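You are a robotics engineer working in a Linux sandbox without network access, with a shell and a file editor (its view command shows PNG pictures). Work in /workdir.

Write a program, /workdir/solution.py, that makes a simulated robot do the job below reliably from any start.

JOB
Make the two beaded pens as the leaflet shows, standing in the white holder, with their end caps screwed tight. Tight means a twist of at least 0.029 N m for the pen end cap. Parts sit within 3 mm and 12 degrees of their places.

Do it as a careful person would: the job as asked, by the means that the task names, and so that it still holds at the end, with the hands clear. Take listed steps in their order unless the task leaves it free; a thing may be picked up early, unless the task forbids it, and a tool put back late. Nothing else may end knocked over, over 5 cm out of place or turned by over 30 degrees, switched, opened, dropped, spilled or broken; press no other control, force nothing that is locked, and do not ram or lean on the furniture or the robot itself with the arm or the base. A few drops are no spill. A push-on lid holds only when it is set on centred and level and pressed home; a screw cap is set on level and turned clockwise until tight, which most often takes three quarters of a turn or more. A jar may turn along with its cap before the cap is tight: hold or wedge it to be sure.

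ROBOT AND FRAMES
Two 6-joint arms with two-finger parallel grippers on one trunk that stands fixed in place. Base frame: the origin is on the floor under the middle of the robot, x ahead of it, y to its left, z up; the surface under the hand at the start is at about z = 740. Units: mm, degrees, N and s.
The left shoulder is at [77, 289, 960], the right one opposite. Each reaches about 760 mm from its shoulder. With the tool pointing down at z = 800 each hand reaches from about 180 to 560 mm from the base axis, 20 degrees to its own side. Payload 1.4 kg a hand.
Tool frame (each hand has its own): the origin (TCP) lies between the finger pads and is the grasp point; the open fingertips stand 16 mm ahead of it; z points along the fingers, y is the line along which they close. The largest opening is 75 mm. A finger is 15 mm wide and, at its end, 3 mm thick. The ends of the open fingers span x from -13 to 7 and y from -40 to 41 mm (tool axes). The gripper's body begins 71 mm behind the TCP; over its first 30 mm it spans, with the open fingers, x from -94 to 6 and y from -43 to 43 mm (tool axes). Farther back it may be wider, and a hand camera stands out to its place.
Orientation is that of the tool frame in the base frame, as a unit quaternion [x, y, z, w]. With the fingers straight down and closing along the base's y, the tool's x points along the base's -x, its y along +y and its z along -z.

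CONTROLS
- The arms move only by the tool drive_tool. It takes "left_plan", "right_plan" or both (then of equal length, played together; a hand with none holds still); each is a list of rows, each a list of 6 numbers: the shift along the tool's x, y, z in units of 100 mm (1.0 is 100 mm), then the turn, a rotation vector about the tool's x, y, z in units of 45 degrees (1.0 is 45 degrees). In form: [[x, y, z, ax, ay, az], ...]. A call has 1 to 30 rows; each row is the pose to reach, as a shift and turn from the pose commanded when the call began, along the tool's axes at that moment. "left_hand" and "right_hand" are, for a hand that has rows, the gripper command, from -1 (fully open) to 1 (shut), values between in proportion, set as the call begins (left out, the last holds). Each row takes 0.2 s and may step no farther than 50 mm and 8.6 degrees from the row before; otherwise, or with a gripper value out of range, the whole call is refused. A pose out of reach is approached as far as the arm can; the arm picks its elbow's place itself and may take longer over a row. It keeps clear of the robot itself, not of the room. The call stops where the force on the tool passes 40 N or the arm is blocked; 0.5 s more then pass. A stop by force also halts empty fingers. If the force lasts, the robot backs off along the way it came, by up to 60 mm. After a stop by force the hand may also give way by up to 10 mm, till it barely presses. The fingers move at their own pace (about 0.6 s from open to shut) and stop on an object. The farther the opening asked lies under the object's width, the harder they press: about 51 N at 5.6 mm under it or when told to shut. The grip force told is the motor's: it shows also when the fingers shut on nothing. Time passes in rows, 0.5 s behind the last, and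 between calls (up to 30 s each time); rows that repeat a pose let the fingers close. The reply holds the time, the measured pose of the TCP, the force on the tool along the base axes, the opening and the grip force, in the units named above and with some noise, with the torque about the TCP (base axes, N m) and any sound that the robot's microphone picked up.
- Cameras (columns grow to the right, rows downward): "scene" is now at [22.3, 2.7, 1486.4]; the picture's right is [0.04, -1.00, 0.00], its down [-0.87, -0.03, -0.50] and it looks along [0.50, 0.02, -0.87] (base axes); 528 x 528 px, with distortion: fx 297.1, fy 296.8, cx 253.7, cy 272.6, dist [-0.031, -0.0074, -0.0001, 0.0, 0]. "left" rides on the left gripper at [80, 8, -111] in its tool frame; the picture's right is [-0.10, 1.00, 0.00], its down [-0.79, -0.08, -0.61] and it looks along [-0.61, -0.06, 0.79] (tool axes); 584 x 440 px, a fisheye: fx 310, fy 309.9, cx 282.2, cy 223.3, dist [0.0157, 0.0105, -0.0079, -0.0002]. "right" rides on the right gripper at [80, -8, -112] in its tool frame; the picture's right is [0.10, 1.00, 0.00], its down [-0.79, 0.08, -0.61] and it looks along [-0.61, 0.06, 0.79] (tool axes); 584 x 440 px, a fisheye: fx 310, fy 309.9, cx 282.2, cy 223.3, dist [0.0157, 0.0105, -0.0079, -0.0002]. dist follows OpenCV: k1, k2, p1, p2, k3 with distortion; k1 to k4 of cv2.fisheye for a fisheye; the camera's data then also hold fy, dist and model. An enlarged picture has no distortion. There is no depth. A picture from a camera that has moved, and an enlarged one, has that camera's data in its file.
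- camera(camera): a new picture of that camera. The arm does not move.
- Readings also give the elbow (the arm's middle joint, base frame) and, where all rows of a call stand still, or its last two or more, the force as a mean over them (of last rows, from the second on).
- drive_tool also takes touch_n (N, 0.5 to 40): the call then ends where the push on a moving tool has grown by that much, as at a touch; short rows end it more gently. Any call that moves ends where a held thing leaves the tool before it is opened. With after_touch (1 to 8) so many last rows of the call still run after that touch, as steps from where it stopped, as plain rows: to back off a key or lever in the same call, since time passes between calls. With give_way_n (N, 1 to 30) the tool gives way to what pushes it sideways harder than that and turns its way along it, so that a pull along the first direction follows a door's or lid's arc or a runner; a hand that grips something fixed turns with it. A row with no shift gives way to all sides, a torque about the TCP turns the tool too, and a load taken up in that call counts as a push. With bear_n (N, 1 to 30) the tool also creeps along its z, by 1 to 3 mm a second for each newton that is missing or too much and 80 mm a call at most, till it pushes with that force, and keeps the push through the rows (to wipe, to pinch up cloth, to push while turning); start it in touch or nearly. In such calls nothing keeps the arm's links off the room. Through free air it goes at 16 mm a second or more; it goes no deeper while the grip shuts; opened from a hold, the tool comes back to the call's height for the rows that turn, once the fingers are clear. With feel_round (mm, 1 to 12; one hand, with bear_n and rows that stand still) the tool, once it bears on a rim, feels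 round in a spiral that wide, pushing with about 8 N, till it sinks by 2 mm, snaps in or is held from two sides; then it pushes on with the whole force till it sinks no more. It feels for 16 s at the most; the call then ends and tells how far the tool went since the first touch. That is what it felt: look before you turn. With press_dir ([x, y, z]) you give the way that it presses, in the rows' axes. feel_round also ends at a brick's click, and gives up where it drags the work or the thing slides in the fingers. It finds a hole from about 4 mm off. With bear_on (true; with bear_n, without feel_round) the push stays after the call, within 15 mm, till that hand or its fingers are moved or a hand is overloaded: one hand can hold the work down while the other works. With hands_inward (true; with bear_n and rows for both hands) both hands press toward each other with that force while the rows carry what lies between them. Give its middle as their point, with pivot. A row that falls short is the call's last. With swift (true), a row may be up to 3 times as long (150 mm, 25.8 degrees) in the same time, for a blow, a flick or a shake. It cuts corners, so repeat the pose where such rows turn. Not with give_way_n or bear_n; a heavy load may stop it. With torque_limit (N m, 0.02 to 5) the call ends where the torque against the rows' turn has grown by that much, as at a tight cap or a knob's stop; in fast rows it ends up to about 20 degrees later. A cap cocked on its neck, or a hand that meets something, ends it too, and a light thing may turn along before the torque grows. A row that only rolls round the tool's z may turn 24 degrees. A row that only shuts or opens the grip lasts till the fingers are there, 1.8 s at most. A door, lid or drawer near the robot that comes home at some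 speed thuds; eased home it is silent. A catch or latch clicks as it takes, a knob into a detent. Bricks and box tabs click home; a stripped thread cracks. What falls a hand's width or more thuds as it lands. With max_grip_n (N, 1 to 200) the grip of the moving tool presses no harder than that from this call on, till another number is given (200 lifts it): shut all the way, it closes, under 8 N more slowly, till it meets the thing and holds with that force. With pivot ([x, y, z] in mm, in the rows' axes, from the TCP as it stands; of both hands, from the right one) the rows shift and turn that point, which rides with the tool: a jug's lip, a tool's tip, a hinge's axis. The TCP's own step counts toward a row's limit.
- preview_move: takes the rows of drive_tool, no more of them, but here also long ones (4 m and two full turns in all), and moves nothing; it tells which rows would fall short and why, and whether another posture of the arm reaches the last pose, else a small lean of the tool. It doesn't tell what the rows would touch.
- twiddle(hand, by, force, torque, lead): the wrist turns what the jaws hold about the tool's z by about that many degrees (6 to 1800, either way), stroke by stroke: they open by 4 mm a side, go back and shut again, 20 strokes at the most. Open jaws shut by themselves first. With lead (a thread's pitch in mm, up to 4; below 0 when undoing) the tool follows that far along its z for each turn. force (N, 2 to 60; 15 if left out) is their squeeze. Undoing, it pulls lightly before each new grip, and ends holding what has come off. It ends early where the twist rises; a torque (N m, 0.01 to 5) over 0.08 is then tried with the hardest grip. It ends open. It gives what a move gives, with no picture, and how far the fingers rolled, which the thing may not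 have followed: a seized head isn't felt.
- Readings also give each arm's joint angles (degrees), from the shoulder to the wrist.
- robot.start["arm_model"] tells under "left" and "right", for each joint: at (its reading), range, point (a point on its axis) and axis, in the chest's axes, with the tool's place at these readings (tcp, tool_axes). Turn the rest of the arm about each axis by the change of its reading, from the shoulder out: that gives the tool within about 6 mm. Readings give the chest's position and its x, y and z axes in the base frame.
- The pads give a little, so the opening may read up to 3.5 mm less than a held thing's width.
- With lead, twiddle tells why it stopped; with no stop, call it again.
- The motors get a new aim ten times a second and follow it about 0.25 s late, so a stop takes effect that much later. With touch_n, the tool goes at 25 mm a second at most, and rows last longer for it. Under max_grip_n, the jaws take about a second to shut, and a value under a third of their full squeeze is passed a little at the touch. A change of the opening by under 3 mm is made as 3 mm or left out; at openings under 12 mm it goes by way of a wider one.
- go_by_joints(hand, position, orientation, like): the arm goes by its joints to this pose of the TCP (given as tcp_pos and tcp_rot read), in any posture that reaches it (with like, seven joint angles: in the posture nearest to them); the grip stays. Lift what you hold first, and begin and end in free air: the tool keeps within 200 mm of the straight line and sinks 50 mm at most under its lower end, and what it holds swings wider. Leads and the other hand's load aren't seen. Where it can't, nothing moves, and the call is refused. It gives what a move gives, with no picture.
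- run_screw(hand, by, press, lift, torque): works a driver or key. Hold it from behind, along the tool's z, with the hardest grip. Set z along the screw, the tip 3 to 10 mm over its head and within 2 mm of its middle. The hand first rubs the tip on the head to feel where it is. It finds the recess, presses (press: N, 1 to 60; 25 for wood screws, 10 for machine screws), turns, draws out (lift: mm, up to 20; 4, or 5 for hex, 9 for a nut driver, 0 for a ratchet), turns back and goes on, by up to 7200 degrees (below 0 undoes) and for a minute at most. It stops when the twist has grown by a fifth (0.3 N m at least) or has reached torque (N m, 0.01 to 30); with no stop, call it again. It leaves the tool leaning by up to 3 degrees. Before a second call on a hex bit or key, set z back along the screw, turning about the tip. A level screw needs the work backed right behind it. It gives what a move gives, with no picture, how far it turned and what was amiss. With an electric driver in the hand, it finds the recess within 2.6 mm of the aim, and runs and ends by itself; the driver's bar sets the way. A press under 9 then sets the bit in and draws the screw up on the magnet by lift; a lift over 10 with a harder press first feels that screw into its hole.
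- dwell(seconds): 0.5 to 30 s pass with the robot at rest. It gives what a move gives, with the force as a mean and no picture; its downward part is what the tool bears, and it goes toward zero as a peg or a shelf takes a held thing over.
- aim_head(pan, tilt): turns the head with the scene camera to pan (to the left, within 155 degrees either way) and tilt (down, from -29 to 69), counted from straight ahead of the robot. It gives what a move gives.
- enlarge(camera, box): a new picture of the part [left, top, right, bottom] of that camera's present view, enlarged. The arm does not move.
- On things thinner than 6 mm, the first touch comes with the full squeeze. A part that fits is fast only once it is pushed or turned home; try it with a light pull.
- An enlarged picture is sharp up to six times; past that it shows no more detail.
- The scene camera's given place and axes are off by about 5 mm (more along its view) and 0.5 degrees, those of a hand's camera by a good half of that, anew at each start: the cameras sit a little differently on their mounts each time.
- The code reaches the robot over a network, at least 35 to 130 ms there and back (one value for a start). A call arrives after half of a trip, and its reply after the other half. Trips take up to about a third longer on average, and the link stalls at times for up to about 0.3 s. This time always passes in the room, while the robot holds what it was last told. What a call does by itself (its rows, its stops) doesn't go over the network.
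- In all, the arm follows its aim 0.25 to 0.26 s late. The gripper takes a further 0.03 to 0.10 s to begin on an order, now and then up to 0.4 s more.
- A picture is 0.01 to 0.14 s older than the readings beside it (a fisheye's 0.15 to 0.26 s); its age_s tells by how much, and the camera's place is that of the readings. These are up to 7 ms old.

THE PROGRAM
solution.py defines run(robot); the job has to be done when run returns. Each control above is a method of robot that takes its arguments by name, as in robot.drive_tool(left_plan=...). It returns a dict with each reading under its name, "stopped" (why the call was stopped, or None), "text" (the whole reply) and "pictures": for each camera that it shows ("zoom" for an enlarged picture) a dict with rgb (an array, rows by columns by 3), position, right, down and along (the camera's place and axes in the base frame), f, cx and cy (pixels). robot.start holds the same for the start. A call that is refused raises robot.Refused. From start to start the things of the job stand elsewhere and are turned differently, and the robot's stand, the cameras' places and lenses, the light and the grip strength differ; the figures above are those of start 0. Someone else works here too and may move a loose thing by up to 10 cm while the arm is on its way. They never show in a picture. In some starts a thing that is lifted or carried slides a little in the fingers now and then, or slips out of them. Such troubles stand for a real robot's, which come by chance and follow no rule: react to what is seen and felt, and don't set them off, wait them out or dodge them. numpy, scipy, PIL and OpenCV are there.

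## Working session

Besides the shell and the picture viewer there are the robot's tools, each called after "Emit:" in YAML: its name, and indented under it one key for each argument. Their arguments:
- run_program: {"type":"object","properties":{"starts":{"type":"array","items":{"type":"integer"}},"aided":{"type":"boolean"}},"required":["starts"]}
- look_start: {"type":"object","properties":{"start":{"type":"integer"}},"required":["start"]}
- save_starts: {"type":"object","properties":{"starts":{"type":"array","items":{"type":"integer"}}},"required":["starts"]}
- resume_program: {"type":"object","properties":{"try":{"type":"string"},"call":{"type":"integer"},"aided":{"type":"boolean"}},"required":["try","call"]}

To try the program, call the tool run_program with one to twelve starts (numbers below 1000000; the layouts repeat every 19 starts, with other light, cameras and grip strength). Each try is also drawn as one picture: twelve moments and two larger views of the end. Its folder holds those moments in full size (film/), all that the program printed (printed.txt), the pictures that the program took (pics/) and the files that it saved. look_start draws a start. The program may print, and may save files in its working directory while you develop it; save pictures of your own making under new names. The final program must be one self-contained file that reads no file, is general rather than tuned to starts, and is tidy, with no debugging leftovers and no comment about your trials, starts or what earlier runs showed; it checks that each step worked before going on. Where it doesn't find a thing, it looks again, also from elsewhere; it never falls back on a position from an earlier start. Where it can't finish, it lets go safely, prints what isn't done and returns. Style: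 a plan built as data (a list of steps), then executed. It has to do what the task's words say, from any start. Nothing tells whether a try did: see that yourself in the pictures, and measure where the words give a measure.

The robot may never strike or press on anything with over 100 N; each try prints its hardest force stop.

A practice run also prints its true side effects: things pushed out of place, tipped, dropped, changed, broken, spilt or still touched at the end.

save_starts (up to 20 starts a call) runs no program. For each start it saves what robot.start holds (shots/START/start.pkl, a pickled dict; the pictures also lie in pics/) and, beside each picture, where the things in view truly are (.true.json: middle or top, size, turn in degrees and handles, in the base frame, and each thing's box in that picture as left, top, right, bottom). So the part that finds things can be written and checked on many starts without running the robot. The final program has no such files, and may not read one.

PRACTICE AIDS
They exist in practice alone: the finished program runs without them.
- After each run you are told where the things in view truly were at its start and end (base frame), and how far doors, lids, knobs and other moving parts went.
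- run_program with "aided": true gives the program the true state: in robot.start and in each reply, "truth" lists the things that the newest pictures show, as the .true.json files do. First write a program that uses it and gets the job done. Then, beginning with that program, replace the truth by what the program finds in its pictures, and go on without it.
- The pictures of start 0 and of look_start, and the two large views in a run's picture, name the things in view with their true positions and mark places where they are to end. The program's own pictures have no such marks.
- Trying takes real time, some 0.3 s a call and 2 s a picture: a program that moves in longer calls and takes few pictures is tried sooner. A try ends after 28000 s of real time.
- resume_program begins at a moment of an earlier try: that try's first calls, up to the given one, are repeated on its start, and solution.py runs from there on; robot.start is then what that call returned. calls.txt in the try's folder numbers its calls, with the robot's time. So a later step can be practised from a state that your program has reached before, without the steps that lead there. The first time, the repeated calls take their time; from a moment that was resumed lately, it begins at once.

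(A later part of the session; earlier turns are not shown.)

```bash
cd /workdir; cat src/p6_postures.py src/p7_search.py
```

```text
# ---------------------------------------------------------------- choosing postures

GRASP = np.array([1.5, 0.0, 11.0])  # where a thing sits between the pads, in the tool's axes
BARREL_HOLD = 56.0                  # where the barrel is held against turning, from the pen's tip
CAP_HOLD = 154.5                    # where the cap is taken on its thread
STROKE_OPENING = 24.0


def tool_at(point, rot):
    return frame(point - rot @ GRASP, rot)


def backed(pose, by):
    """The tool pose drawn back along its fingers."""
    return pose @ frame((0, 0, -by))


def bearing(hand, point):
    return heading(point[:2] - SHOULDERS[hand])


def strain(hand, *poses):
    """A cost for coming near the joints' limits."""
    margin = min(joint_margin(hand, pose) for pose in poses)
    return np.inf if margin < 0 else max(0, 18 - margin) ** 2 / 8


def crowding(gap, wanted):
    """A cost for coming nearer to something than wanted."""
    return 100 * max(0, 1 - gap / wanted) ** 2 + 1000 * (gap < 0)


def cheapest(options, further_cost, what=None):
    """From (cost, option) pairs, the one that costs least with its further cost; what, if named, must be had."""
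    best = (900, None)
    for cost, option in sorted(options, key=lambda pair: pair[0]):
        if cost >= best[0]:
            break
        best = min(best, (cost + further_cost(option), option), key=lambda pair: pair[0])
    if what and best[1] is None:
        raise Trouble("no posture for " + what)
    return best


def vantage(world, hand, points, distance, slope, way=None, worker=None, subject=()):
    """A tool pose from which the hand's camera sees the points well.

    It looks down by about slope; way holds the headings it should rather look along; worker is the
    other hand's pose and opening at that time; subject names things that don't count as in the way.
    """
    middle, room = np.mean(points, axis=0), Room(world, hand, other=worker)
    mount = world.things[hand + " camera"].seat[:3, 3]
    screens = Room(world, hand, ignore=[n for n in world.things if n in subject or OTHER[hand] in world.lineage(n)])
    options = []
    for aside, tilt, scale, above in itertools.product(range(-90, 91, 10), range(0, 81, 10), (1, 1.2, 1.5, 1.9),
                                                       (17, 27)):
        yaw = bearing(hand, middle) + aside
        rot = stance(yaw, tilt)
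        eye = middle - distance * scale * rot @ turn(y=-above) @ UP
        pose = frame(eye - rot @ mount, rot)
        off = np.abs(wrap(yaw - np.array(way))).min() if way else aside / 3
        cost = (off / 9) ** 2 + ((90 - tilt - above - slope) / 9) ** 2 + 25 * (scale - 1) + (above > 20)
        if cost < 80:
            options.append((cost + strain(hand, pose), pose))

    def further_cost(pose):
        eye = carry(pose, mount)
        hidden = np.any([solid.covers(eye, np.array(points), 6) for solid in screens.bodies], axis=0).mean()
        sight = np.linspace(eye, middle, 20)
        return (crowding(room.clearance([pose], 75), 25) + 150 * hidden
                + crowding((cdist(sight, room.other[:, :3]) - room.other[:, 3]).min(), 20))

    return cheapest(options, further_cost, "a look")[1]


def pen_grasp(world, name, hole):
    """How to take a lying pen by its rod: the hand, the place, the tool's orientation, and that over the hole."""
    pose, options = world.pose(name), []
    rooms = {hand: Room(world, hand, ignore=[name, OTHER[hand]]) for hand in SHOULDERS}
    for hand, hold, back in itertools.product(SHOULDERS, (120, 102), (0, 10, 20, 30)):
        def fitness(tools):
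            cost = strain(hand, *tools)
            return cost if cost > 60 else cost + crowding(rooms[hand].clearance(tools, 22) + 2, 10)

        def taking(rot):
            tool = tool_at(carry(pose, hold * UP), rot)
            return fitness([tool, backed(tool, 40)])

        def putting(rot):
            return fitness([tool_at(hole + (hold + height) * UP, rot) for height in (20, -25)])

        cost, take = cheapest([((lean / 12) ** 2, turn(*pose[:3, 2] * lean) @ stance(heading(pose[:3, 2]), -back))
                               for lean in range(-42, 43, 7)], taking)
        more, put = cheapest([((aside / 12) ** 2, stance(bearing(hand, hole) + aside, 90 - back))
                              for aside in range(-30, 31, 10)], putting)
        options.append((cost + more + ((back - 20) / 5) ** 2 + 3 * (hold < 120), (hand, hold, take, put)))
    return cheapest(options, lambda option: 0, "the " + name)[1]


def part_grasp(world, hand, name, top):
    """How to take an upright part: the tool's orientation there, and that over the rod's top."""
    part, pose, room = PARTS[name], world.pose(name), Room(world, hand, ignore=[name, OTHER[hand]])
    point, opening = carry(pose, part.hold * UP), part.width + 12
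    yaws = np.arange(0, 360, 360 / (part.faces or 36)) + heading(pose[:2, 0])
    mount = world.things[hand + " camera"].seat[:3, 3]
    screens = Room(world, hand, ignore=[name] + [n for n in world.things if world.point(n)[2] > point[2] + 10])

    def blind(tool, bodies, points):
        return np.any([solid.covers(carry(tool, mount), points, 3) for solid in bodies], axis=0).mean()

    def taking(tilt):
        def further_cost(tool):
            return (crowding(room.clearance([tool, backed(tool, 30)], opening), 4)
                    + 20 * blind(tool, screens.bodies, point + np.outer((-5, 5), UP)))

        tools = [tool_at(point, stance(yaw, tilt)) for yaw in yaws]
        return cheapest([((wrap(yaw - bearing(hand, point)) / 30) ** 2 + strain(hand, tool, shifted(tool, 25 * UP)), tool)
                         for yaw, tool in zip(yaws, tools)], further_cost)

    def putting(tilt):
        def further_cost(tool):
            return (crowding(room.clearance([shifted(tool, 10 * UP), backed(tool, 50)], opening), 9)
                    + 30 * blind(tool, [s for s in room.bodies if np.linalg.norm((s.middle - top)[:2]) > 20],
                                 top + np.outer((-30, -15, 0, 15), UP)))

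        tools = {aside: tool_at(top + part.hold * UP, stance(bearing(hand, top) + aside, tilt))
                 for aside in range(-40, 41, 10)}
        return cheapest([((aside / 20) ** 2 + strain(hand, shifted(tool, 20 * UP), shifted(tool, -20 * UP)), tool)
                         for aside, tool in tools.items()], further_cost)

    tilt = cheapest([(((tilt - 33) / 7) ** 2, tilt) for tilt in range(24, 58, 3)],
                    lambda tilt: taking(tilt)[0] + putting(tilt)[0], "the " + name)[1]
    return taking(tilt)[1][:3, :3], putting(tilt)[1][:3, :3]


def screwing_postures(world, name, cap_name):
    """Which hand holds the pen's barrel and how; the other's tilt, and its first and last heading in a stroke."""
    barrel, cap = world.point(name, BARREL_HOLD * UP), world.point(name, CAP_HOLD * UP)
    stack = [other for other in world.things if name in world.lineage(other)]
    asides, options = np.arange(-80, 81, 10), []
    for holder in SHOULDERS:
        room = Room(world, holder, ignore={OTHER[holder], *stack} - {cap_name})
        for aside, tilt in itertools.product(asides, (66, 68, 70, 72)):
            tool = tool_at(barrel, stance(bearing(holder, barrel) + aside, tilt))
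            cost = (aside / 40) ** 2 + strain(holder, tool)
            if cost < 60:
                options.append((cost + crowding(room.clearance([tool, backed(tool, 40)], 26), 7), (holder, tool)))

    def strokes(option):
        turner = OTHER[option[0]]
        room = Room(world, turner, ignore=stack, other=(option[1], 12))
        yaws, choices = bearing(turner, cap) + asides, []
        for tilt in range(26, 67, 8):
            tools = [tool_at(cap, stance(yaw, tilt)) for yaw in yaws]
            costs = [strain(turner, tool) for tool in tools]
            costs = [cost if cost > 60 else cost + 2 * crowding(room.clearance([tool], STROKE_OPENING), 14)
                     for cost, tool in zip(costs, tools)]
            choices += [(max(costs[k:k + n + 1]) + (8 - n) ** 2 + ((tilt - 34) / 10) ** 2
                         + (asides[k] + 5 * n) ** 2 / 900, (tilt, yaws[k + n], yaws[k]))
                        for n in range(3, 9) for k in range(len(yaws) - n)]
        return min(choices)

    holder, tool = cheapest(options, lambda option: strokes(option)[0], "screwing the cap of the " + name)[1]
    return holder, tool[:3, :3], *strokes((holder, tool))[1]


# ---------------------------------------------------------------- searching the table

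WORK_AREA = ((180, 780), (-480, 540))
CELL = 3.0
FURNITURE = ["left board", "right board", "rest", "holder"]


def from_above(view, camera_pose, image, height):
    """An image of the view as it lies on a level plane, in cells over the work area."""
    xs, ys = np.meshgrid(*(np.arange(*ends, CELL) for ends in WORK_AREA), indexing="ij")
    px = view.pixels(carry(inverse(camera_pose), np.stack([xs, ys, np.full_like(xs, height)], axis=2)))
    return sample(image, px) * view.shows(px, 0)


def marks(world, name):
    """Points in a piece of furniture's axes, each with a paint and how much it speaks for or against it."""
    top, *others = world.bodies([other for other in world.things if name in world.lineage(other)], name)
    x, y, z = top.points.max(0)
    rim = [(a, b) for a in np.linspace(-1, 1, 5) for b in np.linspace(-1, 1, 5) if max(abs(a), abs(b)) == 1]
    points = [((a * (x + 7 * side), b * (y + 7 * side), z), top.paint, -side / len(rim))
              for a, b in rim for side in (-1, 1)]
    spots = {(*solid.middle.round(), solid.paint) for solid in others if solid.paint not in (None, "metal")}
    for *middle, paint in spots:
        share = 1 / sum(other[3] == paint for other in spots) / len({other[3] for other in spots})
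        points += [(middle, paint, share)] + [(middle + turn(z=yaw)[0] * 20, paint, -share / 8)
                                              for yaw in range(0, 360, 45)]
    return points


def sweep(view, camera_pose, points, count=3):
    """The poses on the table at which such marks suit the view best."""
    @functools.cache
    def plane(paint, height):
        return from_above(view, camera_pose, np.minimum(view.likeness(paint), 1.3), TABLE + height)

    yaws = np.arange(0, 360, 4)
    scores = np.array([sum(weight * np.roll(plane(paint, round(point[2])),
                                            -np.rint(rot[:2] @ point / CELL).astype(int), (0, 1))
                           for point, paint, weight in points) for rot in (turn(z=yaw) for yaw in yaws)])
    best, poses = scores.max(0), []
    for _ in range(count):
        i, j = np.unravel_index(best.argmax(), best.shape)
        poses.append(frame((WORK_AREA[0][0] + i * CELL, WORK_AREA[1][0] + j * CELL, TABLE),
                           turn(z=yaws[scores[:, i, j].argmax()])))
        best[max(i - 20, 0):i + 20, max(j - 20, 0):j + 20] = -np.inf
    return poses


def backdrop(world):
    """A wall just behind the work, which stands for the leaflets and whatever else is there."""
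    along = world.point("left board") - world.point("right board")
    pose = frame(TABLE * UP, turn(z=heading(along) - 90))
    far = max(carry(inverse(pose) @ world.pose(name), world.solids(name)[0].points)[:, 0].max() for name in FURNITURE)
    return pose, [block((far + 45, far + 300), (-1200, 1200), (0, 265))]
```

```bash
cd /workdir; cat src/p8_skills.py src/p9_plan.py
```

```text
# ---------------------------------------------------------------- skills

class Maker(Rig):
    """The steps of the job."""

    def __init__(self, robot):
        super().__init__(robot)
        self.holes = {}  # for each pen, the mouth of its hole in the holder's axes
        self.put = None  # the orientation in which the thing in hand is to be brought
        for name in FURNITURE:
            self.world.furnish(name, frame())

    def look(self, camera, names, points=None, margin=10.0):
        """Take a picture and fit these things in it. Tells for each whether it was found."""
        view = self.picture(camera, points, margin)
        return [self.world.fit(view, name, whole=name in FURNITURE) for name in names]

    def see(self, camera, names, points=None, margin=10.0):
        """Look, where the last of the things has to be found; if it isn't, look again more widely."""
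        if not self.look(camera, names, points, margin)[-1]:
            self.world.loosen(names[-1], (2, 2, 2 * (names[-1] not in FURNITURE), 0, 0, 1))
            if not self.look(camera, names, points, margin + 10)[-1]:
                raise Trouble("the %s is not where it was" % names[-1])

    def park(self, hand):
        if np.linalg.norm(self.world.point(hand) - parked(hand)[:3, 3]) > 30:
            self.travel(hand, parked(hand))

    def find(self, name, view):
        """Search a view of the table for a piece of furniture and check it in a closer one."""
        world, before = self.world, self.world.pose(name)
        for pose in sweep(view, world.pose("scene camera"), marks(world, name)):
            if name == "holder" and pose[:3, 0] @ before[:3, 0] < 0:
                pose = pose @ frame(rot=turn(z=180))
            world.put(name, None, pose, (12, 12, 0.02, 0.02, 0.02, 4))
            if world.fit(self.picture("scene", [world.point(name, 20 * UP)], 120), name, 0.55, whole=True):
                world.loosen(name, (4, 4, 0, 0, 0, 1))
                return True
        world.put(name, None, before, ON_TABLE)
        return False

    def find_furniture(self):
        world, missing = self.world, FURNITURE
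        for hand in SHOULDERS:
            self.park(hand)
        for pan, tilt in ((0, 58), (25, 50), (-25, 50)):
            self.robot.aim_head(pan=pan, tilt=tilt)
            self.picture("scene")
            view = self.picture("scene", [(*corner, TABLE) for corner in itertools.product(*WORK_AREA)], 0)
            missing = [name for name in missing if not self.find(name, view)]
            if not missing:
                pose, solids = backdrop(world)
                world.put("backdrop", None, pose, np.zeros(6), solids)
                return
        raise Trouble("the %s is not to be found" % missing[0])

    def survey(self, hand, *names):
        """Look at furniture from near by, which also shows how the arm's readings are off."""
        world = self.world
        self.park(OTHER[hand])
        for name in names:
            self.travel(hand, vantage(world, hand, [world.point(name, 20 * UP)], 250, 60, subject=list(world.things)))
            self.see(hand, [hand, name])

    def hole(self, name):
        """The mouth of the hole for this pen, in the holder's axes: the pink pen stands to the left."""
        if not self.holes:
            holes = [np.array([x, 0, HOLDER_TOP]) for x in HOLES]
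            self.holes = dict(zip(PENS_AT_REST, sorted(holes, key=lambda hole: -self.world.point("holder", hole)[1])))
        return self.holes[name]

    def threaded(self, pen_name):
        return [name for name, thing in self.world.things.items() if thing.parent == pen_name]

    def along(self, name, *heights):
        return [self.world.point(name, height * UP) for height in heights]

    def close_in(self, hand, name, height, rot, margin):
        """Bring the open fingers round a thing at a height on its axis, checking by eye."""
        world = self.world
        self.move(hand, backed(tool_at(world.point(name, height * UP), rot), 5), step=12)
        for _ in range(5):
            self.see(hand, [name], self.along(name, height), margin)
            point, goal = world.point(hand, GRASP), world.point(name, height * UP)
            if (np.abs((goal - point) @ rot) < (1.3, 0.8, 1.6)).all():
                return
            self.creep(hand, point, goal, rot, (0.8, 0.5, 1.2))
        raise Trouble("the fingers don't come round the " + name)

    def seize(self, hand, name, width, force):
        """Shut the fingers on something of about this width."""
        if not max(0.6, width - 3) < self.grip(hand, 0, force) < width + 1:
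            self.grip(hand, width + 12)
            raise Trouble("the fingers missed the " + name)

    def upright(self, hand, name, foot):
        """The tool pose at which the held thing stands upright on a point."""
        held = inverse(self.world.pose(hand)) @ self.world.pose(name)
        rot = aligning(self.put @ held[:3, 2], UP) @ self.put
        return frame(foot - rot @ held[:3, 3], rot)

    # ------------------------------------------------------------ pens

    def take_pen(self, name):
        world = self.world
        hand, hold, take, self.put = pen_grasp(world, name, world.point("holder", self.hole(name)))
        self.park(OTHER[hand])
        self.grip(hand, 22)
        self.travel(hand, backed(tool_at(world.point(name, hold * UP), take), 40))
        self.see(hand, [hand, "rest", name])
        self.close_in(hand, name, hold, take, 55)
        self.seize(hand, name, 2.1, 25)
        world.pinch(name, hand, hold)
        self.move(hand, shifted(world.pose(hand), 35 * UP), step=12)
        self.see(hand, [name], self.along(name, 40, 140))

    def stand_pen(self, name):
        world = self.world
        if world.things[name].parent not in SHOULDERS:
            self.take_pen(name)
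        hand = world.things[name].parent
        watcher, yaw = OTHER[hand], heading(self.put[:, 2])

        def span(*heights):
            return [world.point("holder", self.hole(name)) + z * UP for z in heights]

        self.travel(hand, self.upright(hand, name, span(20)[0]))
        self.travel(watcher, vantage(world, watcher, span(0, 40, 80), 260, 25, (yaw - 80, yaw + 80), subject=["holder"]))
        world.shake(name, 110, 1.5, 2)
        self.see(watcher, ["holder"])
        self.look(hand, [name])
        for height in (10, 5, 5, 5, 5, 5):
            self.see(watcher, ["holder", name], span(-10, 130))
            self.look(hand, [name], self.along(name, 40, 140))
            tip, top = np.array(self.along(name, 0, 100)) - span(0)[0]
            if np.linalg.norm((top - tip)[:2]) > 3.5 or tip[2] > 13:
                self.move(hand, self.upright(hand, name, span(height)[0]), step=4)
            elif np.linalg.norm(tip[:2]) > 1.2:
                self.creep(hand, world.point(name), span(height)[0], np.eye(3), (0.6, 0.6, 3))
            else:
                break
        if not self.creep(hand, world.point(name), span(-23)[0], np.eye(3), (2, 2, 3), step=6):
            raise Trouble("the %s does not go into its hole" % name)
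        self.grip(hand, 30)
        world.put(name, "holder", frame((*self.hole(name)[:2], HOLE_FLOOR)), (0.2, 0.2, 0.3, 0.8, 0.8, 0.01))
        self.move(hand, backed(world.pose(hand), 45))
        self.see(watcher, ["holder", name], span(-10, 130))

    # ------------------------------------------------------------ beads and caps

    def take_part(self, hand, name, pen_name):
        world, part = self.world, PARTS[name]
        self.park(OTHER[hand])
        take, self.put = part_grasp(world, hand, name, world.point(pen_name, ROD_TOP * UP))
        self.grip(hand, part.width + 12)
        self.travel(hand, shifted(backed(tool_at(world.point(name, part.hold * UP), take), 35), 10 * UP))
        self.see(hand, [hand, world.things[name].parent])
        self.close_in(hand, name, part.hold, take, 30)
        self.seize(hand, name, part.width, 15)
        self.look(hand, [name], self.along(name, part.hold), 20)
        world.pinch(name, hand, part.hold, part.faces)
        self.move(hand, shifted(world.pose(hand), 25 * UP), step=5)
        self.look(hand, [name], self.along(name, part.hold), 20)

    def line_up(self, hand, name, pen_name):
        """Bring a part over the rod's top, with the other hand's camera watching from the side."""
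        world, watcher = self.world, OTHER[hand]
        if world.things[name].parent != hand:
            self.take_part(hand, name, pen_name)

        def span(*heights):
            return self.along(pen_name, *(ROD_TOP + height for height in heights))

        yaw = heading(self.put[:, 2])
        self.travel(hand, self.upright(hand, name, span(16)[0]))
        self.travel(watcher, vantage(world, watcher, span(-40, -20, 0, 10), 225, 15, (yaw - 75, yaw + 75),
                                     (self.upright(hand, name, span(0)[0]), PARTS[name].width),
                                     [pen_name, *self.threaded(pen_name)]))
        world.loosen(pen_name, (0, 0, 0, 0.5, 0.5, 0))
        world.shake(name, PARTS[name].hold, 1.2, 1.5)
        self.see(watcher, [pen_name, name], span(-110, 30))
        self.look(hand, [pen_name, name], span(-110, 30))
        for _ in range(6):
            self.creep(hand, world.point(name), span(4.5)[0], np.eye(3), (0.4, 0.4, 2))
            for camera in (watcher, hand):
                self.look(camera, [pen_name, name], span(-20, 20))
            miss = span(4.5)[0] - world.point(name)
            if np.linalg.norm(miss[:2]) < 0.7 and abs(miss[2]) < 3:
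                return
        raise Trouble("the %s does not come over the rod" % name)

    def lower(self, hand, name, pen_name, height, within, tries=12):
        """Lower a part along the rod until its foot is at this height, and look. Tells where it is in the pen's axes."""
        world = self.world
        self.creep(hand, world.point(name), world.point(pen_name, height * UP), np.eye(3), within, 2.5, tries)
        self.look(OTHER[hand], [pen_name, name], self.along(pen_name, height - 25, height + 20))
        return carry(inverse(world.pose(pen_name)), world.point(name))

    def leave_on_pen(self, hand, name, pen_name, height):
        """Let go of a part that is round the rod, and see that it is at this height then."""
        world = self.world
        self.grip(hand, PARTS[name].width + 18)
        spin = heading((inverse(world.pose(pen_name)) @ world.pose(name))[:2, 0])
        world.put(name, pen_name, frame(height * UP, turn(z=spin)), (0.4, 0.4, 0.4, 2, 2, 15))
        self.move(hand, backed(world.pose(hand), 50))
        self.see(OTHER[hand], [pen_name, name], self.along(pen_name, 60, 160))

    def thread(self, hand, name, pen_name):
        self.line_up(hand, name, pen_name)
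        self.lower(hand, name, pen_name, ROD_TOP - 5, (0.8, 0.8, 1.5), 8)
        self.lower(hand, name, pen_name, ROD_TOP - 16, (1.5, 1.5, 2.5))
        self.leave_on_pen(hand, name, pen_name, BARREL_TOP + sum(PARTS[n].height for n in self.threaded(pen_name)))

    def set_cap(self, hand, name, pen_name):
        self.line_up(hand, name, pen_name)
        self.lower(hand, name, pen_name, CAP_SEAT - 0.7, (0.8, 0.8, 1), 7)
        self.leave_on_pen(hand, name, pen_name, CAP_SEAT)

    def tighten(self, name, pen_name):
        """One hand holds the barrel; the other turns the cap stroke by stroke until it resists."""
        world, hold = self.world, CAP_HOLD - CAP_SEAT
        holder, rot, tilt, first, last = screwing_postures(world, pen_name, name)
        hand = OTHER[holder]

        def miss():
            return world.point(name, hold * UP) - world.point(hand, GRASP)

        def swing(to, lead, **options):
            """Turn the hand about the cap, with its command shifted by lead. Tells if it got through."""
            start = to + wrap(heading(self.world.pose(hand)[:3, 2]) - to)
            poses = [shifted(world.reading_for(hand, tool_at(world.point(name, hold * UP), stance(yaw, tilt))), lead)
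                     for yaw in np.linspace(start, to, int(abs(to - start) / 5) + 2)[1:]]
            return self.play(hand, through([self.aim[hand], *poses], 45, 8) + poses[-1:] * 2, **options)

        self.park(hand)
        self.grip(holder, 26)
        self.travel(holder, backed(tool_at(world.point(pen_name, BARREL_HOLD * UP), rot), 45))
        self.see(holder, [holder, "holder", pen_name])
        self.close_in(holder, pen_name, BARREL_HOLD, rot, 40)
        self.seize(holder, pen_name, 12, 200)
        world.loosen(pen_name, (0, 0, 0, 1, 1, 0))
        self.grip(hand, STROKE_OPENING)
        self.travel(hand, backed(tool_at(world.point(name, (hold + 12) * UP), stance(first, tilt)), 22))
        self.see(hand, [hand, pen_name, name], self.along(pen_name, 60, 165))
        self.close_in(hand, name, hold, stance(first, tilt), 25)
        forth = back = self.aim[hand][:3, 3] - world.read_pose[hand][:3, 3]
        swing(last, forth)
        forth = forth + miss()
        turned, stops = 0, 0
        while stops < 3:
            if turned > 2600:
                raise Trouble("the %s does not come tight" % name)
            world.loosen(pen_name, (0, 0, 0, 0.5, 0.5, 0))
            swing(first, back)
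            back = back + 0.7 * miss()
            self.see(hand, [name], self.along(name, -25, 12))
            self.creep(hand, world.point(hand, GRASP), world.point(name, hold * UP), stance(first, tilt), (1.3, 0.9, 1.5), tries=5)
            self.seize(hand, name, 12, 200)
            through_it = swing(last, forth - 2 * UP, torque_limit=0.08 if turned < 1700 else 0.05)
            stops = 0 if through_it else stops + 1
            turned += max(10, wrap(first - heading(world.pose(hand)[:3, 2])))
            self.grip(hand, STROKE_OPENING)
        self.move(hand, shifted(world.pose(hand), 25 * UP))
        self.grip(holder, 26)
        self.move(holder, backed(world.pose(holder), 45))
        world.loosen(pen_name, (0, 0, 0, 1, 1, 0))
        self.see(hand, [pen_name, name], self.along(pen_name, 100, 165))

    def withdraw(self):
        for hand in SHOULDERS:
            self.park(hand)


# ---------------------------------------------------------------- the job

PLAN = [
    ("find_furniture",),
    ("survey", "right", "right board", "holder"),
    ("survey", "left", "left board", "holder", "rest"),
    ("stand_pen", "pink pen"),
    ("thread", "left", "white round", "pink pen"),
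    ("thread", "right", "beige faceted", "pink pen"),
    ("thread", "left", "yellow flower", "pink pen"),
    ("thread", "right", "pink round", "pink pen"),
    ("set_cap", "left", "left cap", "pink pen"),
    ("tighten", "left cap", "pink pen"),
    ("stand_pen", "teal pen"),
    ("thread", "right", "purple round", "teal pen"),
    ("thread", "right", "blue star", "teal pen"),
    ("thread", "left", "orange faceted", "teal pen"),
    ("thread", "left", "green round", "teal pen"),
    ("set_cap", "right", "right cap", "teal pen"),
    ("tighten", "right cap", "teal pen"),
    ("withdraw",),
]
```

```bash
cd /workdir; for f in build.py hook.py x4.py fake.py fake_extra.py dry.sh sub.py ck.py mont.py ov.py jdata.py moved.py; do echo "#### $f"; cat dev/$f; done; ls runs
```

```text
#### build.py
"build.py [experiment [checkpoint.pkl]] -> solution.py"
import sys,glob,base64
s=''.join(open(f).read() for f in sorted(glob.glob('/workdir/src/p*.py')))
if len(sys.argv)>1:
    s=s.replace('\ndef run(robot):','\ndef real_run(robot):')+open('/workdir/dev/hook.py').read()
    if len(sys.argv)>2: s+='import base64\nCK=base64.b64decode(%r)\nSTATE["n"]=%d\n'%(base64.b64encode(open(sys.argv[2],'rb').read()),int(sys.argv[2].split("_")[-1][:-4]))
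    s+=open(f'/workdir/dev/{sys.argv[1]}.py').read()
compile(s,'solution.py','exec'); open('/workdir/solution.py','w').write(s)
#### hook.py


# ================================================================ DEV ONLY
import pickle, time, traceback
np.set_printoptions(precision=2, suppress=True, linewidth=200)
LOGF = open('log.txt', 'w'); REC = []; LAST = []; STATE = dict(n=0, t=0)
def say(*a): print('%3d %6.1f' % (STATE['n'], STATE['t']), *a, file=LOGF, flush=True)
class Recorder:
    def __init__(s, robot): s.r = robot; s.start = robot.start; s.Refused = robot.Refused; s.keep('start', {}, robot.start)
    def keep(s, name, kw, r):
        q = {k: v for k, v in r.items() if k != 'pictures'}
        q['pictures'] = {c: {a: b for a, b in p.items() if a != 'rgb'} for c, p in (r.get('pictures') or {}).items()}
        REC.append((name, kw, q)); STATE['t'] = r.get('time_s', STATE['t'])
    def __getattr__(s, name):
        def call(**kw):
            r = getattr(s.r, name)(**kw); STATE['n'] += 1; s.keep(name, kw, r); return r
        return call
_reg = register
def register(*a):
    r = _reg(*a); LAST[:] = r; return r
def overlay(W, v, names):
    im = (v.rgb * 255).astype(np.uint8).copy(); cam = v.camera + ' camera'; every = [*W.things, *SHOULDERS]
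    for n in [m for m in every if any(k == m or (k in FURNITURE and k in W.lineage(m)) for k in names)]:
        pose = inverse(W.pose(cam)) @ W.pose(n); o = Outline(v, pose, W.solids(n), W.bodies([m for m in every if m != n], cam))
        for q in v.pixels(carry(pose, o.points)):
            cv2.circle(im, tuple(int(round(a * 16)) for a in q), 12, (255, 0, 0) if 'pink' not in n and 'orange' not in n else (0, 255, 0), -1, cv2.LINE_AA, 4)
    return im
def versus(W, name):
    T = REC[-1][2].get('truth') if REC else None
    if T and name in W.things and W.things[name].parent in SHOULDERS:
        c = W.point(name, (PARTS[name].height / 2 if name in PARTS else 76) * UP); t = min(T, key=lambda t: np.linalg.norm(t['centre'] - c))
        say('      held', name, 'true-belief', (t['centre'] - c).round(1), 'tilt true', t['tilt'], 'belief %.0f' % np.degrees(np.arccos(W.pose(name)[2, 2])))
_fit = World.fit
def fit(W, v, name, *a, **k):
    ok = _fit(W, v, name, *a, **k); say('   fit', v.camera, name, 'OK' if ok else 'FAIL', '%.2f' % LAST[2], LAST[0])
    versus(W, name)
    v.names = getattr(v, 'names', []) + [name]
    if STATE.get('draw', True): cv2.imwrite('ov_%03d.jpg' % STATE['n'], overlay(W, v, v.names)[:, :, ::-1], [cv2.IMWRITE_JPEG_QUALITY, 88])
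    return ok
World.fit = fit
_play = Rig.play
def play(s, hand, poses, **k):
    ok = _play(s, hand, poses, **k); r = s.reply; e = untwist(inverse(poses[-1]) @ s.world.read_pose[hand])
    say('play', hand, len(poses), {a: round(b, 2) if isinstance(b, float) else b for a, b in k.items()} or '', 'at', s.world.point(hand).round(1), 'err', s.world.read_pose[hand][:3, 3] - poses[-1][:3, 3], '%.1f' % np.linalg.norm(e[3:]),
        'F', r[hand + '_wrist_force'], 'w', r[hand + '_gripper_width'], r[hand + '_grip_force'], r['stopped'] or '', ' | '.join(l for l in r['text'].split('\n') if l and not any(l.startswith(x) for x in ('left_', 'right_', 'left j', 'right j', 'time_s', 'chest', 'head', 'truth')))[:260])
    return ok
Rig.play = play
def _traced(name):
    f = getattr(Maker, name)
    def g(s, *a, **k):
        say('==', name, *[x for x in a if isinstance(x, str)]); r = f(s, *a, **k); return r
    setattr(Maker, name, g)
for _n in list(vars(Maker)):
    if callable(getattr(Maker, _n)) and _n not in ('close_in', 'look', 'see', 'along', 'hole', 'upright', 'threaded', '__init__'): _traced(_n)
_lower=Maker.lower
def lower(s,*a,**k):
    r=_lower(s,*a,**k); say('LOWERED',r); return r
Maker.lower=lower
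def from_truth(T):
    out = {}; caps = sorted([x for x in T if x['name'] == 'pen end cap'], key=lambda x: x['centre'][1])
    for n, c, y in (('right board', caps[0], 30), ('left board', caps[1], -30)):
        R = turn(z=c['yaw']); out[n] = frame((*(c['centre'] - R @ [0, y, 0])[:2], 740), R)
    P = [x for x in T if x['name'] == 'beadable pen']; R = turn(z=P[0]['yaw'])
    out['rest'] = frame((*(np.mean([p['centre'] for p in P], 0) - R @ [3, 0, 0])[:2], 740), R)
    H = [x for x in T if x['name'] == 'pen holder'][0]; out['holder'] = frame((*H['centre'][:2], 740), turn(z=H['yaw']))
    return out
def checkpoint(m, tag):
    pickle.dump({k: v for k, v in vars(m).items() if k not in ('robot', 'reply', 'lenses')} | {'lenses': {h: {a: b for a, b in vars(v).items() if a not in ('rgb', 'hsv', 'maps')} for h, v in m.lenses.items()}} | {'world': {k: v for k, v in vars(m.world).items() if k != 'things'}, 'things': {n: (t.parent, t.seat) for n, t in m.world.things.items()}}, open('ck_%03d.pkl' % STATE['n'], 'wb')); say('CHECKPOINT', tag)
def restore(robot, data):
    m = Maker.__new__(Maker); d = pickle.loads(data); W = World.__new__(World); vars(W).update(d.pop('world'))
    S = dict({n: p.solids for n, p in PARTS.items()}, **{'left board': BOARD, 'right board': BOARD, 'rest': REST, 'holder': HOLDER, 'pink pen': pen('pink'), 'teal pen': pen('teal')})
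    W.things = {n: Thing(p, s, S.get(n, [])) for n, (p, s) in d.pop('things').items()}
    for h, v in list(d['lenses'].items()): d['lenses'][h] = View.__new__(View); vars(d['lenses'][h]).update(v)
    vars(m).update(d); m.world, m.robot, m.reply = W, robot, robot.start; return m
def run(robot):
    try: main(Recorder(robot))
    except Exception: say(traceback.format_exc()); print(traceback.format_exc()[-600:])
    pickle.dump(REC, open('rec.pkl', 'wb'))
def tell(tag):
    T=[r for r in REC if r[2].get('truth')][-1][2]['truth']
    say('TRUTH',tag,*['%s %s yaw %s tilt %s z %s |'%(t['name'][-6:],t['centre'][:2],t['yaw'],t['tilt'],t['foot_top_z'][0]) for t in T if t['name'] in('pen end cap','beadable pen','pen holder') and (t['centre'][2]>800 or t['name']=='pen holder')])
def resync(m):
    m.world.take_readings(m.robot.start if 'left_tcp_pos' in m.robot.start else m.robot.dwell(seconds=0.5))
    if not hasattr(m,'slack'): m.slack={h:np.zeros(6) for h in SHOULDERS}
    if not hasattr(m,'aim'): m.aim=dict(m.world.read_pose)
#### x4.py
def main(robot):
    m=Maker(robot); W=m.world
    try:
        for skill,*a in PLAN:
            getattr(m,skill)(*a); checkpoint(m,' '.join([skill,*a]))
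        print('all done')
    except Trouble as e:
        say('TROUBLE',e); print(STATE['n'],skill,a,e); checkpoint(m,'trouble')
        if hasattr(robot.r,'dwell'):
            for c in ('left','right'): m.picture(c)
            m.picture('scene',[(x,y,750) for x in (300,650) for y in (-300,380)],0)
#### fake.py
"kinematic dry run of solution.py (dev build): fake.py layouts..."
import sys,os,pickle,json,time
os.makedirs('/tmp/fake',exist_ok=True); os.chdir('/tmp/fake')
exec(compile(open('/workdir/solution.py').read(),'solution.py','exec'),globals())
class Fake:
    class Refused(Exception): pass
    def __init__(s,st):
        s.start=pickle.load(open(f'/workdir/shots/{st}/start.pkl','rb')); s.start['truth']=json.load(open(f'/workdir/shots/{st}/pics/000_scene.true.json'))['things']
        s.r={k:v for k,v in s.start.items() if k not in('pictures','truth','arm_model')}; s.r['text']=''; s.worst=99; s.calls=0; s.cmd={}; s.q={}; s.b=BACKLASH*np.random.default_rng(st).uniform(.4,1.6,6)
    def drive_tool(s,**k):
        r=s.r=dict(s.r); s.calls+=1
        for h in SHOULDERS:
            if h+'_plan' in k:
                p0=s.cmd.setdefault(h,frame(r[h+'_tcp_pos'],Rotation.from_quat(r[h+'_tcp_rot']).as_matrix())); rows=np.array(k[h+'_plan'])*np.repeat([100,45],3)
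                d=np.diff(np.r_[np.zeros((1,6)),rows],axis=0); assert np.linalg.norm(d[:,:3],axis=1).max()<50 and len(rows)<=30
                a=np.linalg.norm(d[:,3:],axis=1).max()
                if a>8.6: s.big=max(getattr(s,'big',0),a)
                for row in rows:
                    p=p0@twist(row); s.worst=min(s.worst,joint_margin(h,p)); qc=joint_angles(h,p)
                    if qc is not None: s.q[h]=np.clip(s.q.get(h,qc),qc-s.b,qc+s.b)
                s.cmd[h]=p; p=bent(p,STATE['m'].world.joint_axes(h,qc),s.q[h]-qc)
                r[h+'_tcp_pos']=p[:3,3]; r[h+'_tcp_rot']=Rotation.from_matrix(p[:3,:3]).as_quat(); r[h+'_joint angles']=np.insert(joint_angles(h,p),2,0); r['time_s']+=.2*len(rows)+.6
                if h+'_hand' in k: r[h+'_gripper_width']=(1-k[h+'_hand'])*37.5 or s.width(h)
        return r
    def width(s,h):
        return STATE['w']-.5
_sz=Maker.seize
def sz(s,h,n,w,f): STATE['w']=w; return _sz(s,h,n,w,f)
Maker.seize=sz
Maker.look=lambda s,c,names,*a,**k:(STATE.__setitem__('pics',STATE.get('pics',0)+1),[True]*len(names))[1]
_in=Maker.__init__
def init(s,r): _in(s,r); STATE['m']=s
Maker.__init__=init
if os.path.exists('/workdir/dev/fake_extra.py'): exec(open('/workdir/dev/fake_extra.py').read())
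_ch=cheapest
def cheapest(o,f,what=None):
    r=_ch(o,f,what)
    if what: COST.append((what,r[0])); say('   cheapest',what,'%.1f'%r[0])
    return r
for st in map(int,sys.argv[1:] or range(19)):
    COST=[]; LOGF=open(f'log{st}.txt','w'); STATE.update(n=0,t=0,pics=0); f=Fake(st); t=time.time(); run(f)
    print(st,'margin %.0f'%f.worst,'calls',f.calls,'pics',STATE['pics'],'sim %.0f'%f.r['time_s'],'cpu %.0f'%(time.time()-t),getattr(f,'big',''),[(w,round(c)) for w,c in COST if c>20])
#### fake_extra.py
def _ff(s):
    for n,p in from_truth(s.robot.start['truth']).items(): s.world.put(n,None,p,ON_TABLE)
    for h in SHOULDERS: s.park(h)
    p,so=backdrop(s.world); s.world.put('backdrop',None,p,np.zeros(6),so)
Maker.find_furniture=_ff
_dt=Fake.drive_tool
def dt(s,**k):
    r=_dt(s,**k); r['stopped']=None
    if 'torque_limit' in k:
        s.st=getattr(s,'st',0)+1
        if s.st%4!=1: r['stopped']='torque'; s.cmd={}
    return r
Fake.drive_tool=dt
checkpoint=lambda *a:None
_pl=Rig.play
def pl(s,h,poses,**k):
    m=[joint_margin(h,p) for p in poses]; i=int(np.argmin(m))
    if m[i]<-1:
        st=[f.name for f in traceback.extract_stack() if f.name in vars(Maker) or f.name in vars(Rig)]
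        a=joint_angles(h,poses[i]); print('   LIMIT',h,'%.0f'%m[i],'%d/%d'%(i,len(m)),st,None if a is None else a.round(0))
    return _pl(s,h,poses,**k)
Rig.play=pl
#### dry.sh
cd /workdir; (python3 dev/fake.py 0 1 2 3 4 5 6 7 8 9 > /tmp/f1.txt 2>&1 & python3 dev/fake.py 10 11 12 13 14 15 16 17 18 > /tmp/f2.txt 2>&1; wait); cat /tmp/f1.txt /tmp/f2.txt | grep -v "all done" | sed 's/screwing the cap of the/screw/g'
#### sub.py
def sub(p,*pairs):
    p='/workdir/src/'+p if '/' not in p else p; s=open(p).read()
    for a,b in pairs:
        assert s.count(a)==1,(p,a,s.count(a)); s=s.replace(a,b)
    open(p,'w').write(s)
def between(p,a,b,new):
    p='/workdir/src/'+p; s=open(p).read(); i=s.index(a); j=s.index(b,i+1) if b else len(s); open(p,'w').write(s[:i]+new+s[j:])
#### ck.py
"offline: load(run,n) -> Maker restored from a checkpoint"
import os,sys,glob,json
os.makedirs('/tmp/fake',exist_ok=True); os.chdir('/tmp/fake')
for f in sorted(glob.glob('/workdir/src/p*.py')): exec(compile(open(f).read().replace('\ndef run(robot):','\ndef real_run(robot):'),f,'exec'),globals())
exec(open('/workdir/dev/hook.py').read()); STATE['draw']=False
_o=open('/workdir/dev/off.py').read(); exec(_o[_o.index('def loadpic'):_o.index('def overlay')]); exec(_o[_o.index('def sheet'):_o.index('_reg=')])
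def load(run,n=None):
    class R: start={}
    f=sorted(glob.glob(f'/workdir/runs/{run}/ck_*.pkl'))[-1] if n is None else f'/workdir/runs/{run}/ck_{n:03d}.pkl'
    m=restore(R,open(f,'rb').read())
    if 'backdrop' in m.world.things: m.world.things['backdrop'].solids=backdrop(m.world)[1]
    return m
def pic(run,n,cam):
    return View(cam,loadpic(sorted(glob.glob(f'/workdir/runs/{run}/pics/*.png'))[n] if n<0 else glob.glob(f'/workdir/runs/{run}/pics/{n:03d}_*.png')[0]))
def wire(W,v,names,im=None):
    im=(v.rgb**.5*255).astype(np.uint8).copy() if im is None else im; cam=v.camera+' camera'
    for n in names:
        pose=inverse(W.pose(cam))@W.pose(n)
        for s in W.solids(n):
            rim,_=s.rim(inverse(pose)[:3,3],1.5)
            for q in v.pixels(carry(pose,rim)):
                if np.abs(q).max()<3000: cv2.circle(im,tuple(int(round(a*16)) for a in q),12,(255,0,0),-1,cv2.LINE_AA,4)
    return im
#### mont.py
import sys,glob
from PIL import Image, ImageDraw
def mont(fs,cols=3,out='/tmp/m0.png',w=None):
    ims=[Image.open(f).convert('RGB') for f in fs]
    if w: ims=[i.resize((w,int(i.height*w/i.width)),Image.LANCZOS) for i in ims]
    W=max(i.width for i in ims);H=max(i.height for i in ims)
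    M=Image.new('RGB',(W*min(cols,len(ims)),H*((len(ims)+cols-1)//cols)))
    for k,(f,i) in enumerate(zip(fs,ims)):
        d=ImageDraw.Draw(i); d.rectangle([0,0,90,12],fill='black'); d.text((1,0),f.split('/')[-1][:-4],fill='yellow')
        M.paste(i,((k%cols)*W,(k//cols)*H))
    M.save(out)
if __name__=='__main__':
    run=glob.glob('/workdir/runs/%03d_*'%int(sys.argv[1]))[0]
    fs=[]
    for a in sys.argv[2].split(','):
        lo,hi=(a.split('-')+[a])[:2]
        for n in range(int(lo),int(hi)+1): fs+=sorted(glob.glob(run+'/pics/%03d_*.png'%n))
    mont(fs,int(sys.argv[3]) if len(sys.argv)>3 else 3,w=int(sys.argv[4]) if len(sys.argv)>4 else None)
#### ov.py
"ov.py RUN[_start] a-b,c cols width -> /tmp/m0.png from overlays"
import sys,glob
sys.path.insert(0,'/workdir/dev')
from mont import mont
r,_,st=sys.argv[1].partition('_')
run=glob.glob('/workdir/runs/%03d_start%s'%(int(r),st or '*'))[0]; fs=[]
for a in sys.argv[2].split(','):
    lo,hi=(a.split('-')+[a])[:2]
    for n in range(int(lo),int(hi)+1): fs+=glob.glob(run+'/ov_%03d.jpg'%n) or sorted(glob.glob(run+'/pics/%03d_*.png'%n))
mont(fs,int(sys.argv[3]) if len(sys.argv)>3 else 4,w=int(sys.argv[4]) if len(sys.argv)>4 else 440)
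#### jdata.py
exec(open('/workdir/dev/ck.py').read())
import pickle
def rp(r,h): return frame(r[h+'_tcp_pos'],Rotation.from_quat(r[h+'_tcp_rot']).as_matrix())
def series(run,h):
    R=pickle.load(open(f'/workdir/runs/{run}/rec.pkl','rb')); cmd=rp(R[0][2],h); out=[]; prev=R[0][2]
    for n,(a,k,r) in enumerate(R):
        if a=='drive_tool':
            if h+'_plan' in k:
                rows=np.array(k[h+'_plan'])*np.repeat([100,45],3); new=cmd@twist(rows[-1]); 
                qs=[joint_angles(h,p) for p in (cmd,new,rp(prev,h),rp(r,h))]
                if all(q is not None for q in qs): out.append((n,len(rows),*qs,np.take(r[h+'_joint angles'],JOINTS),r['stopped']))
                cmd=rp(r,h) if r['stopped'] else new
            prev=r
    return out
#### moved.py
"moved.py RUN: furniture moves seen in the truth, stops and troubles"
import pickle,glob,sys,numpy as np,re
for run in sorted(glob.glob('/workdir/runs/%03d_*'%int(sys.argv[1]))):
    R=pickle.load(open(run+'/rec.pkl','rb')); last={}; out=[]
    for n,(a,k,r) in enumerate(R):
        for t in r.get('truth') or []:
            if t['name'] in('pen holder','pen rest','pin board','pen leaflet','capsule leaflet'):
                key=t['name']+('' if t['name']!='pin board' else ' L' if t['centre'][1]>50 else ' R'); c=np.array(t['centre'][:2]+[t['yaw']])
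                if key in last and np.abs(c-last[key]).max()>2.5: out.append('%d %s %s'%(n,key,c-last[key])); last[key]=c
                last.setdefault(key,c)
        if r.get('stopped') and 'torque' not in r['stopped']: out.append('%d %s'%(n,r['stopped'][11:70]))
        for l in r.get('text','').split('\n'):
            if re.search('sound|heard|thud|click|crack',l): out.append('%d %s'%(n,l[:60]))
    print(run.split('/')[-1],len(R),out[:14])
002_start1
003_start2
004_start2
005_start18
005_start2
005_start21
006_start2
007_start2
008_start2
009_start2
010_start2
011_start2
012_start2
013_start2
014_start2
015_start2
016_start2
017_start2
018_start0
018_start1
018_start2
018_start3
018_start4
018_start5
018_start6
018_start7
018_start8
018_start9
019_start40
019_start42
019_start43
019_start44
019_start46
019_start47
019_start51
019_start56
020_start2
021_start57
021_start59
021_start61
021_start63
021_start64
021_start65
021_start66
021_start70
022_start57
022_start59
022_start61
022_start64
023_start65
```

View /workdir/runs/021_start70/film.png

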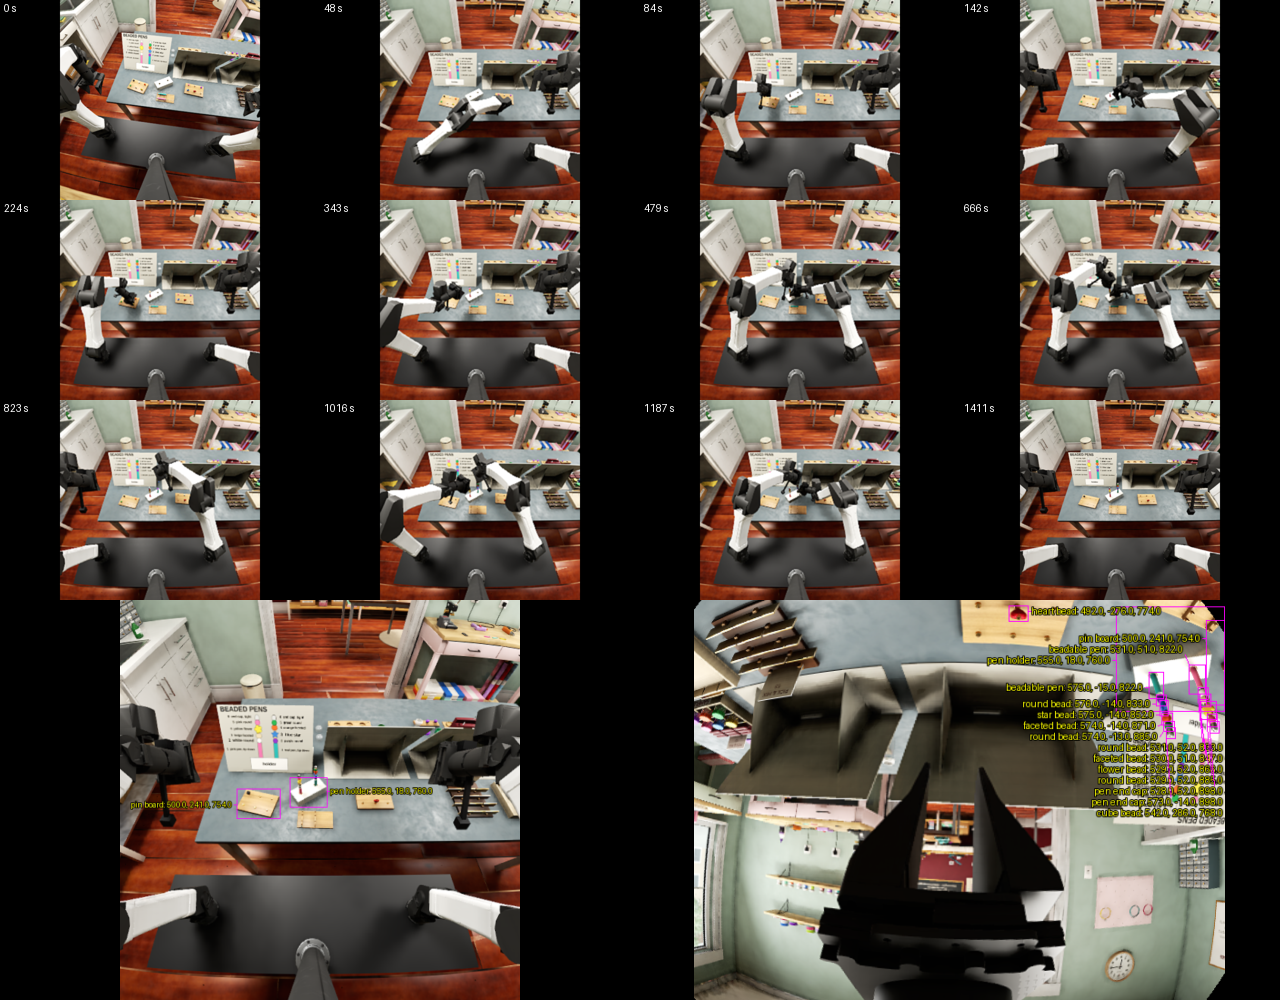

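```bash
cd /workdir; grep -n "==\|CHECKP" runs/021_start70/log.txt | awk '{$1=$1};1' | cut -c1-70 | head -120; wc -l runs/021_start70/log.txt; ls runs/021_start70 | grep -v "ov_\|ck_"
```

```text
1: 0 0.0 == find_furniture
2: 0 0.0 == park left
4: 1 3.1 == park right
6: 5 7.3 == find left board
8: 6 7.3 == find right board
10: 7 7.3 == find rest
12: 8 7.3 == find holder
14: 9 7.3 CHECKPOINT find_furniture
15: 9 7.3 == survey right right board holder
16: 9 7.3 == park left
23: 13 17.6 CHECKPOINT survey right right board holder
24: 13 17.6 == survey left left board holder rest
25: 13 17.6 == park right
36: 20 30.6 CHECKPOINT survey left left board holder rest
37: 20 30.6 == stand_pen pink pen
38: 20 30.6 == take_pen pink pen
39: 20 30.6 == park right
51: 29 43.0 == seize left pink pen
82: 51 72.8 CHECKPOINT stand_pen pink pen
83: 51 72.8 == thread left white round pink pen
84: 51 72.8 == line_up left white round pink pen
85: 51 72.8 == take_part left white round pink pen
86: 51 72.8 == park right
97: 60 89.5 == seize left white round
135: 84 120.3 == lower left white round pink pen
146: 91 128.2 == lower left white round pink pen
156: 97 134.7 == leave_on_pen left white round pink pen
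161:100 137.7 CHECKPOINT thread left white round pink pen
162:100 137.7 == thread right beige faceted pink pen
163:100 137.7 == line_up right beige faceted pink pen
164:100 137.7 == take_part right beige faceted pink pen
165:100 137.7 == park left
182:115 159.2 == seize right beige faceted
218:137 187.2 == lower right beige faceted pink pen
229:144 195.1 == lower right beige faceted pink pen
237:148 199.2 == leave_on_pen right beige faceted pink pen
242:151 202.1 CHECKPOINT thread right beige faceted pink pen
243:151 202.1 == thread left yellow flower pink pen
244:151 202.1 == line_up left yellow flower pink pen
245:151 202.1 == take_part left yellow flower pink pen
246:151 202.1 == park right
269:172 231.5 == seize left yellow flower
299:189 254.4 == lower left yellow flower pink pen
307:193 258.8 == lower left yellow flower pink pen
317:199 265.2 == leave_on_pen left yellow flower pink pen
322:202 268.1 CHECKPOINT thread left yellow flower pink pen
323:202 268.1 == thread right pink round pink pen
324:202 268.1 == line_up right pink round pink pen
325:202 268.1 == take_part right pink round pink pen
326:202 268.1 == park left
346:220 292.8 == seize right pink round
385:245 324.0 == lower right pink round pink pen
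395:251 330.6 == lower right pink round pink pen
404:256 335.8 == leave_on_pen right pink round pink pen
409:259 338.7 CHECKPOINT thread right pink round pink pen
410:259 338.7 == set_cap left left cap pink pen
411:259 338.7 == line_up left left cap pink pen
412:259 338.7 == take_part left left cap pink pen
413:259 338.7 == park right
434:278 364.7 == seize left left cap
458:292 384.4 == lower left left cap pink pen
470:300 393.4 == leave_on_pen left left cap pink pen
475:303 396.3 CHECKPOINT set_cap left left cap pink pen
476:303 396.3 == tighten left cap pink pen
477:303 396.3 == park left
500:323 425.0 == seize right pink pen
518:338 449.9 == seize left left cap
526:345 466.3 == seize left left cap
535:353 483.3 == seize left left cap
544:361 500.6 == seize left left cap
550:366 512.8 == seize left left cap
558:373 528.4 == seize left left cap
565:379 542.1 == seize left left cap
573:386 558.6 == seize left left cap
579:391 571.4 == seize left left cap
590:401 590.5 == seize left left cap
598:408 604.9 == seize left left cap
604:413 618.1 == seize left left cap
610:418 630.8 == seize left left cap
616:423 643.7 == seize left left cap
622:428 658.5 == seize left left cap
628:433 671.2 == seize left left cap
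634:438 678.2 == seize left left cap
643:445 687.3 CHECKPOINT tighten left cap pink pen
644:445 687.3 == stand_pen teal pen
645:445 687.3 == take_pen teal pen
646:445 687.3 == park right
666:464 716.5 == seize left teal pen
697:486 748.0 CHECKPOINT stand_pen teal pen
698:486 748.0 == thread right purple round teal pen
699:486 748.0 == line_up right purple round teal pen
700:486 748.0 == take_part right purple round teal pen
701:486 748.0 == park left
715:498 767.3 == seize right purple round
738:511 785.3 == lower right purple round teal pen
748:517 791.8 == lower right purple round teal pen
755:520 794.5 == leave_on_pen right purple round teal pen
760:523 797.3 CHECKPOINT thread right purple round teal pen
761:523 797.3 == thread right blue star teal pen
762:523 797.3 == line_up right blue star teal pen
763:523 797.3 == take_part right blue star teal pen
764:523 797.3 == park left
775:532 812.3 == seize right blue star
798:545 830.9 == lower right blue star teal pen
809:552 838.7 == lower right blue star teal pen
817:556 842.7 == leave_on_pen right blue star teal pen
822:559 845.6 CHECKPOINT thread right blue star teal pen
823:559 845.6 == thread left orange faceted teal pen
824:559 845.6 == line_up left orange faceted teal pen
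825:559 845.6 == take_part left orange faceted teal pen
826:559 845.6 == park right
838:569 860.4 == seize left orange faceted
870:591 890.0 == lower left orange faceted teal pen
878:595 894.1 == lower left orange faceted teal pen
888:601 900.4 == leave_on_pen left orange faceted teal pen
893:604 903.2 CHECKPOINT thread left orange faceted teal pen
894:604 903.2 == thread left green round teal pen
895:604 903.2 == line_up left green round teal pen
896:604 903.2 == take_part left green round teal pen
897:604 903.2 == park right
1308 runs/021_start70/log.txt
calls.txt
film
film.png
log.txt
pics
printed.txt
rec.pkl
solution.py
```

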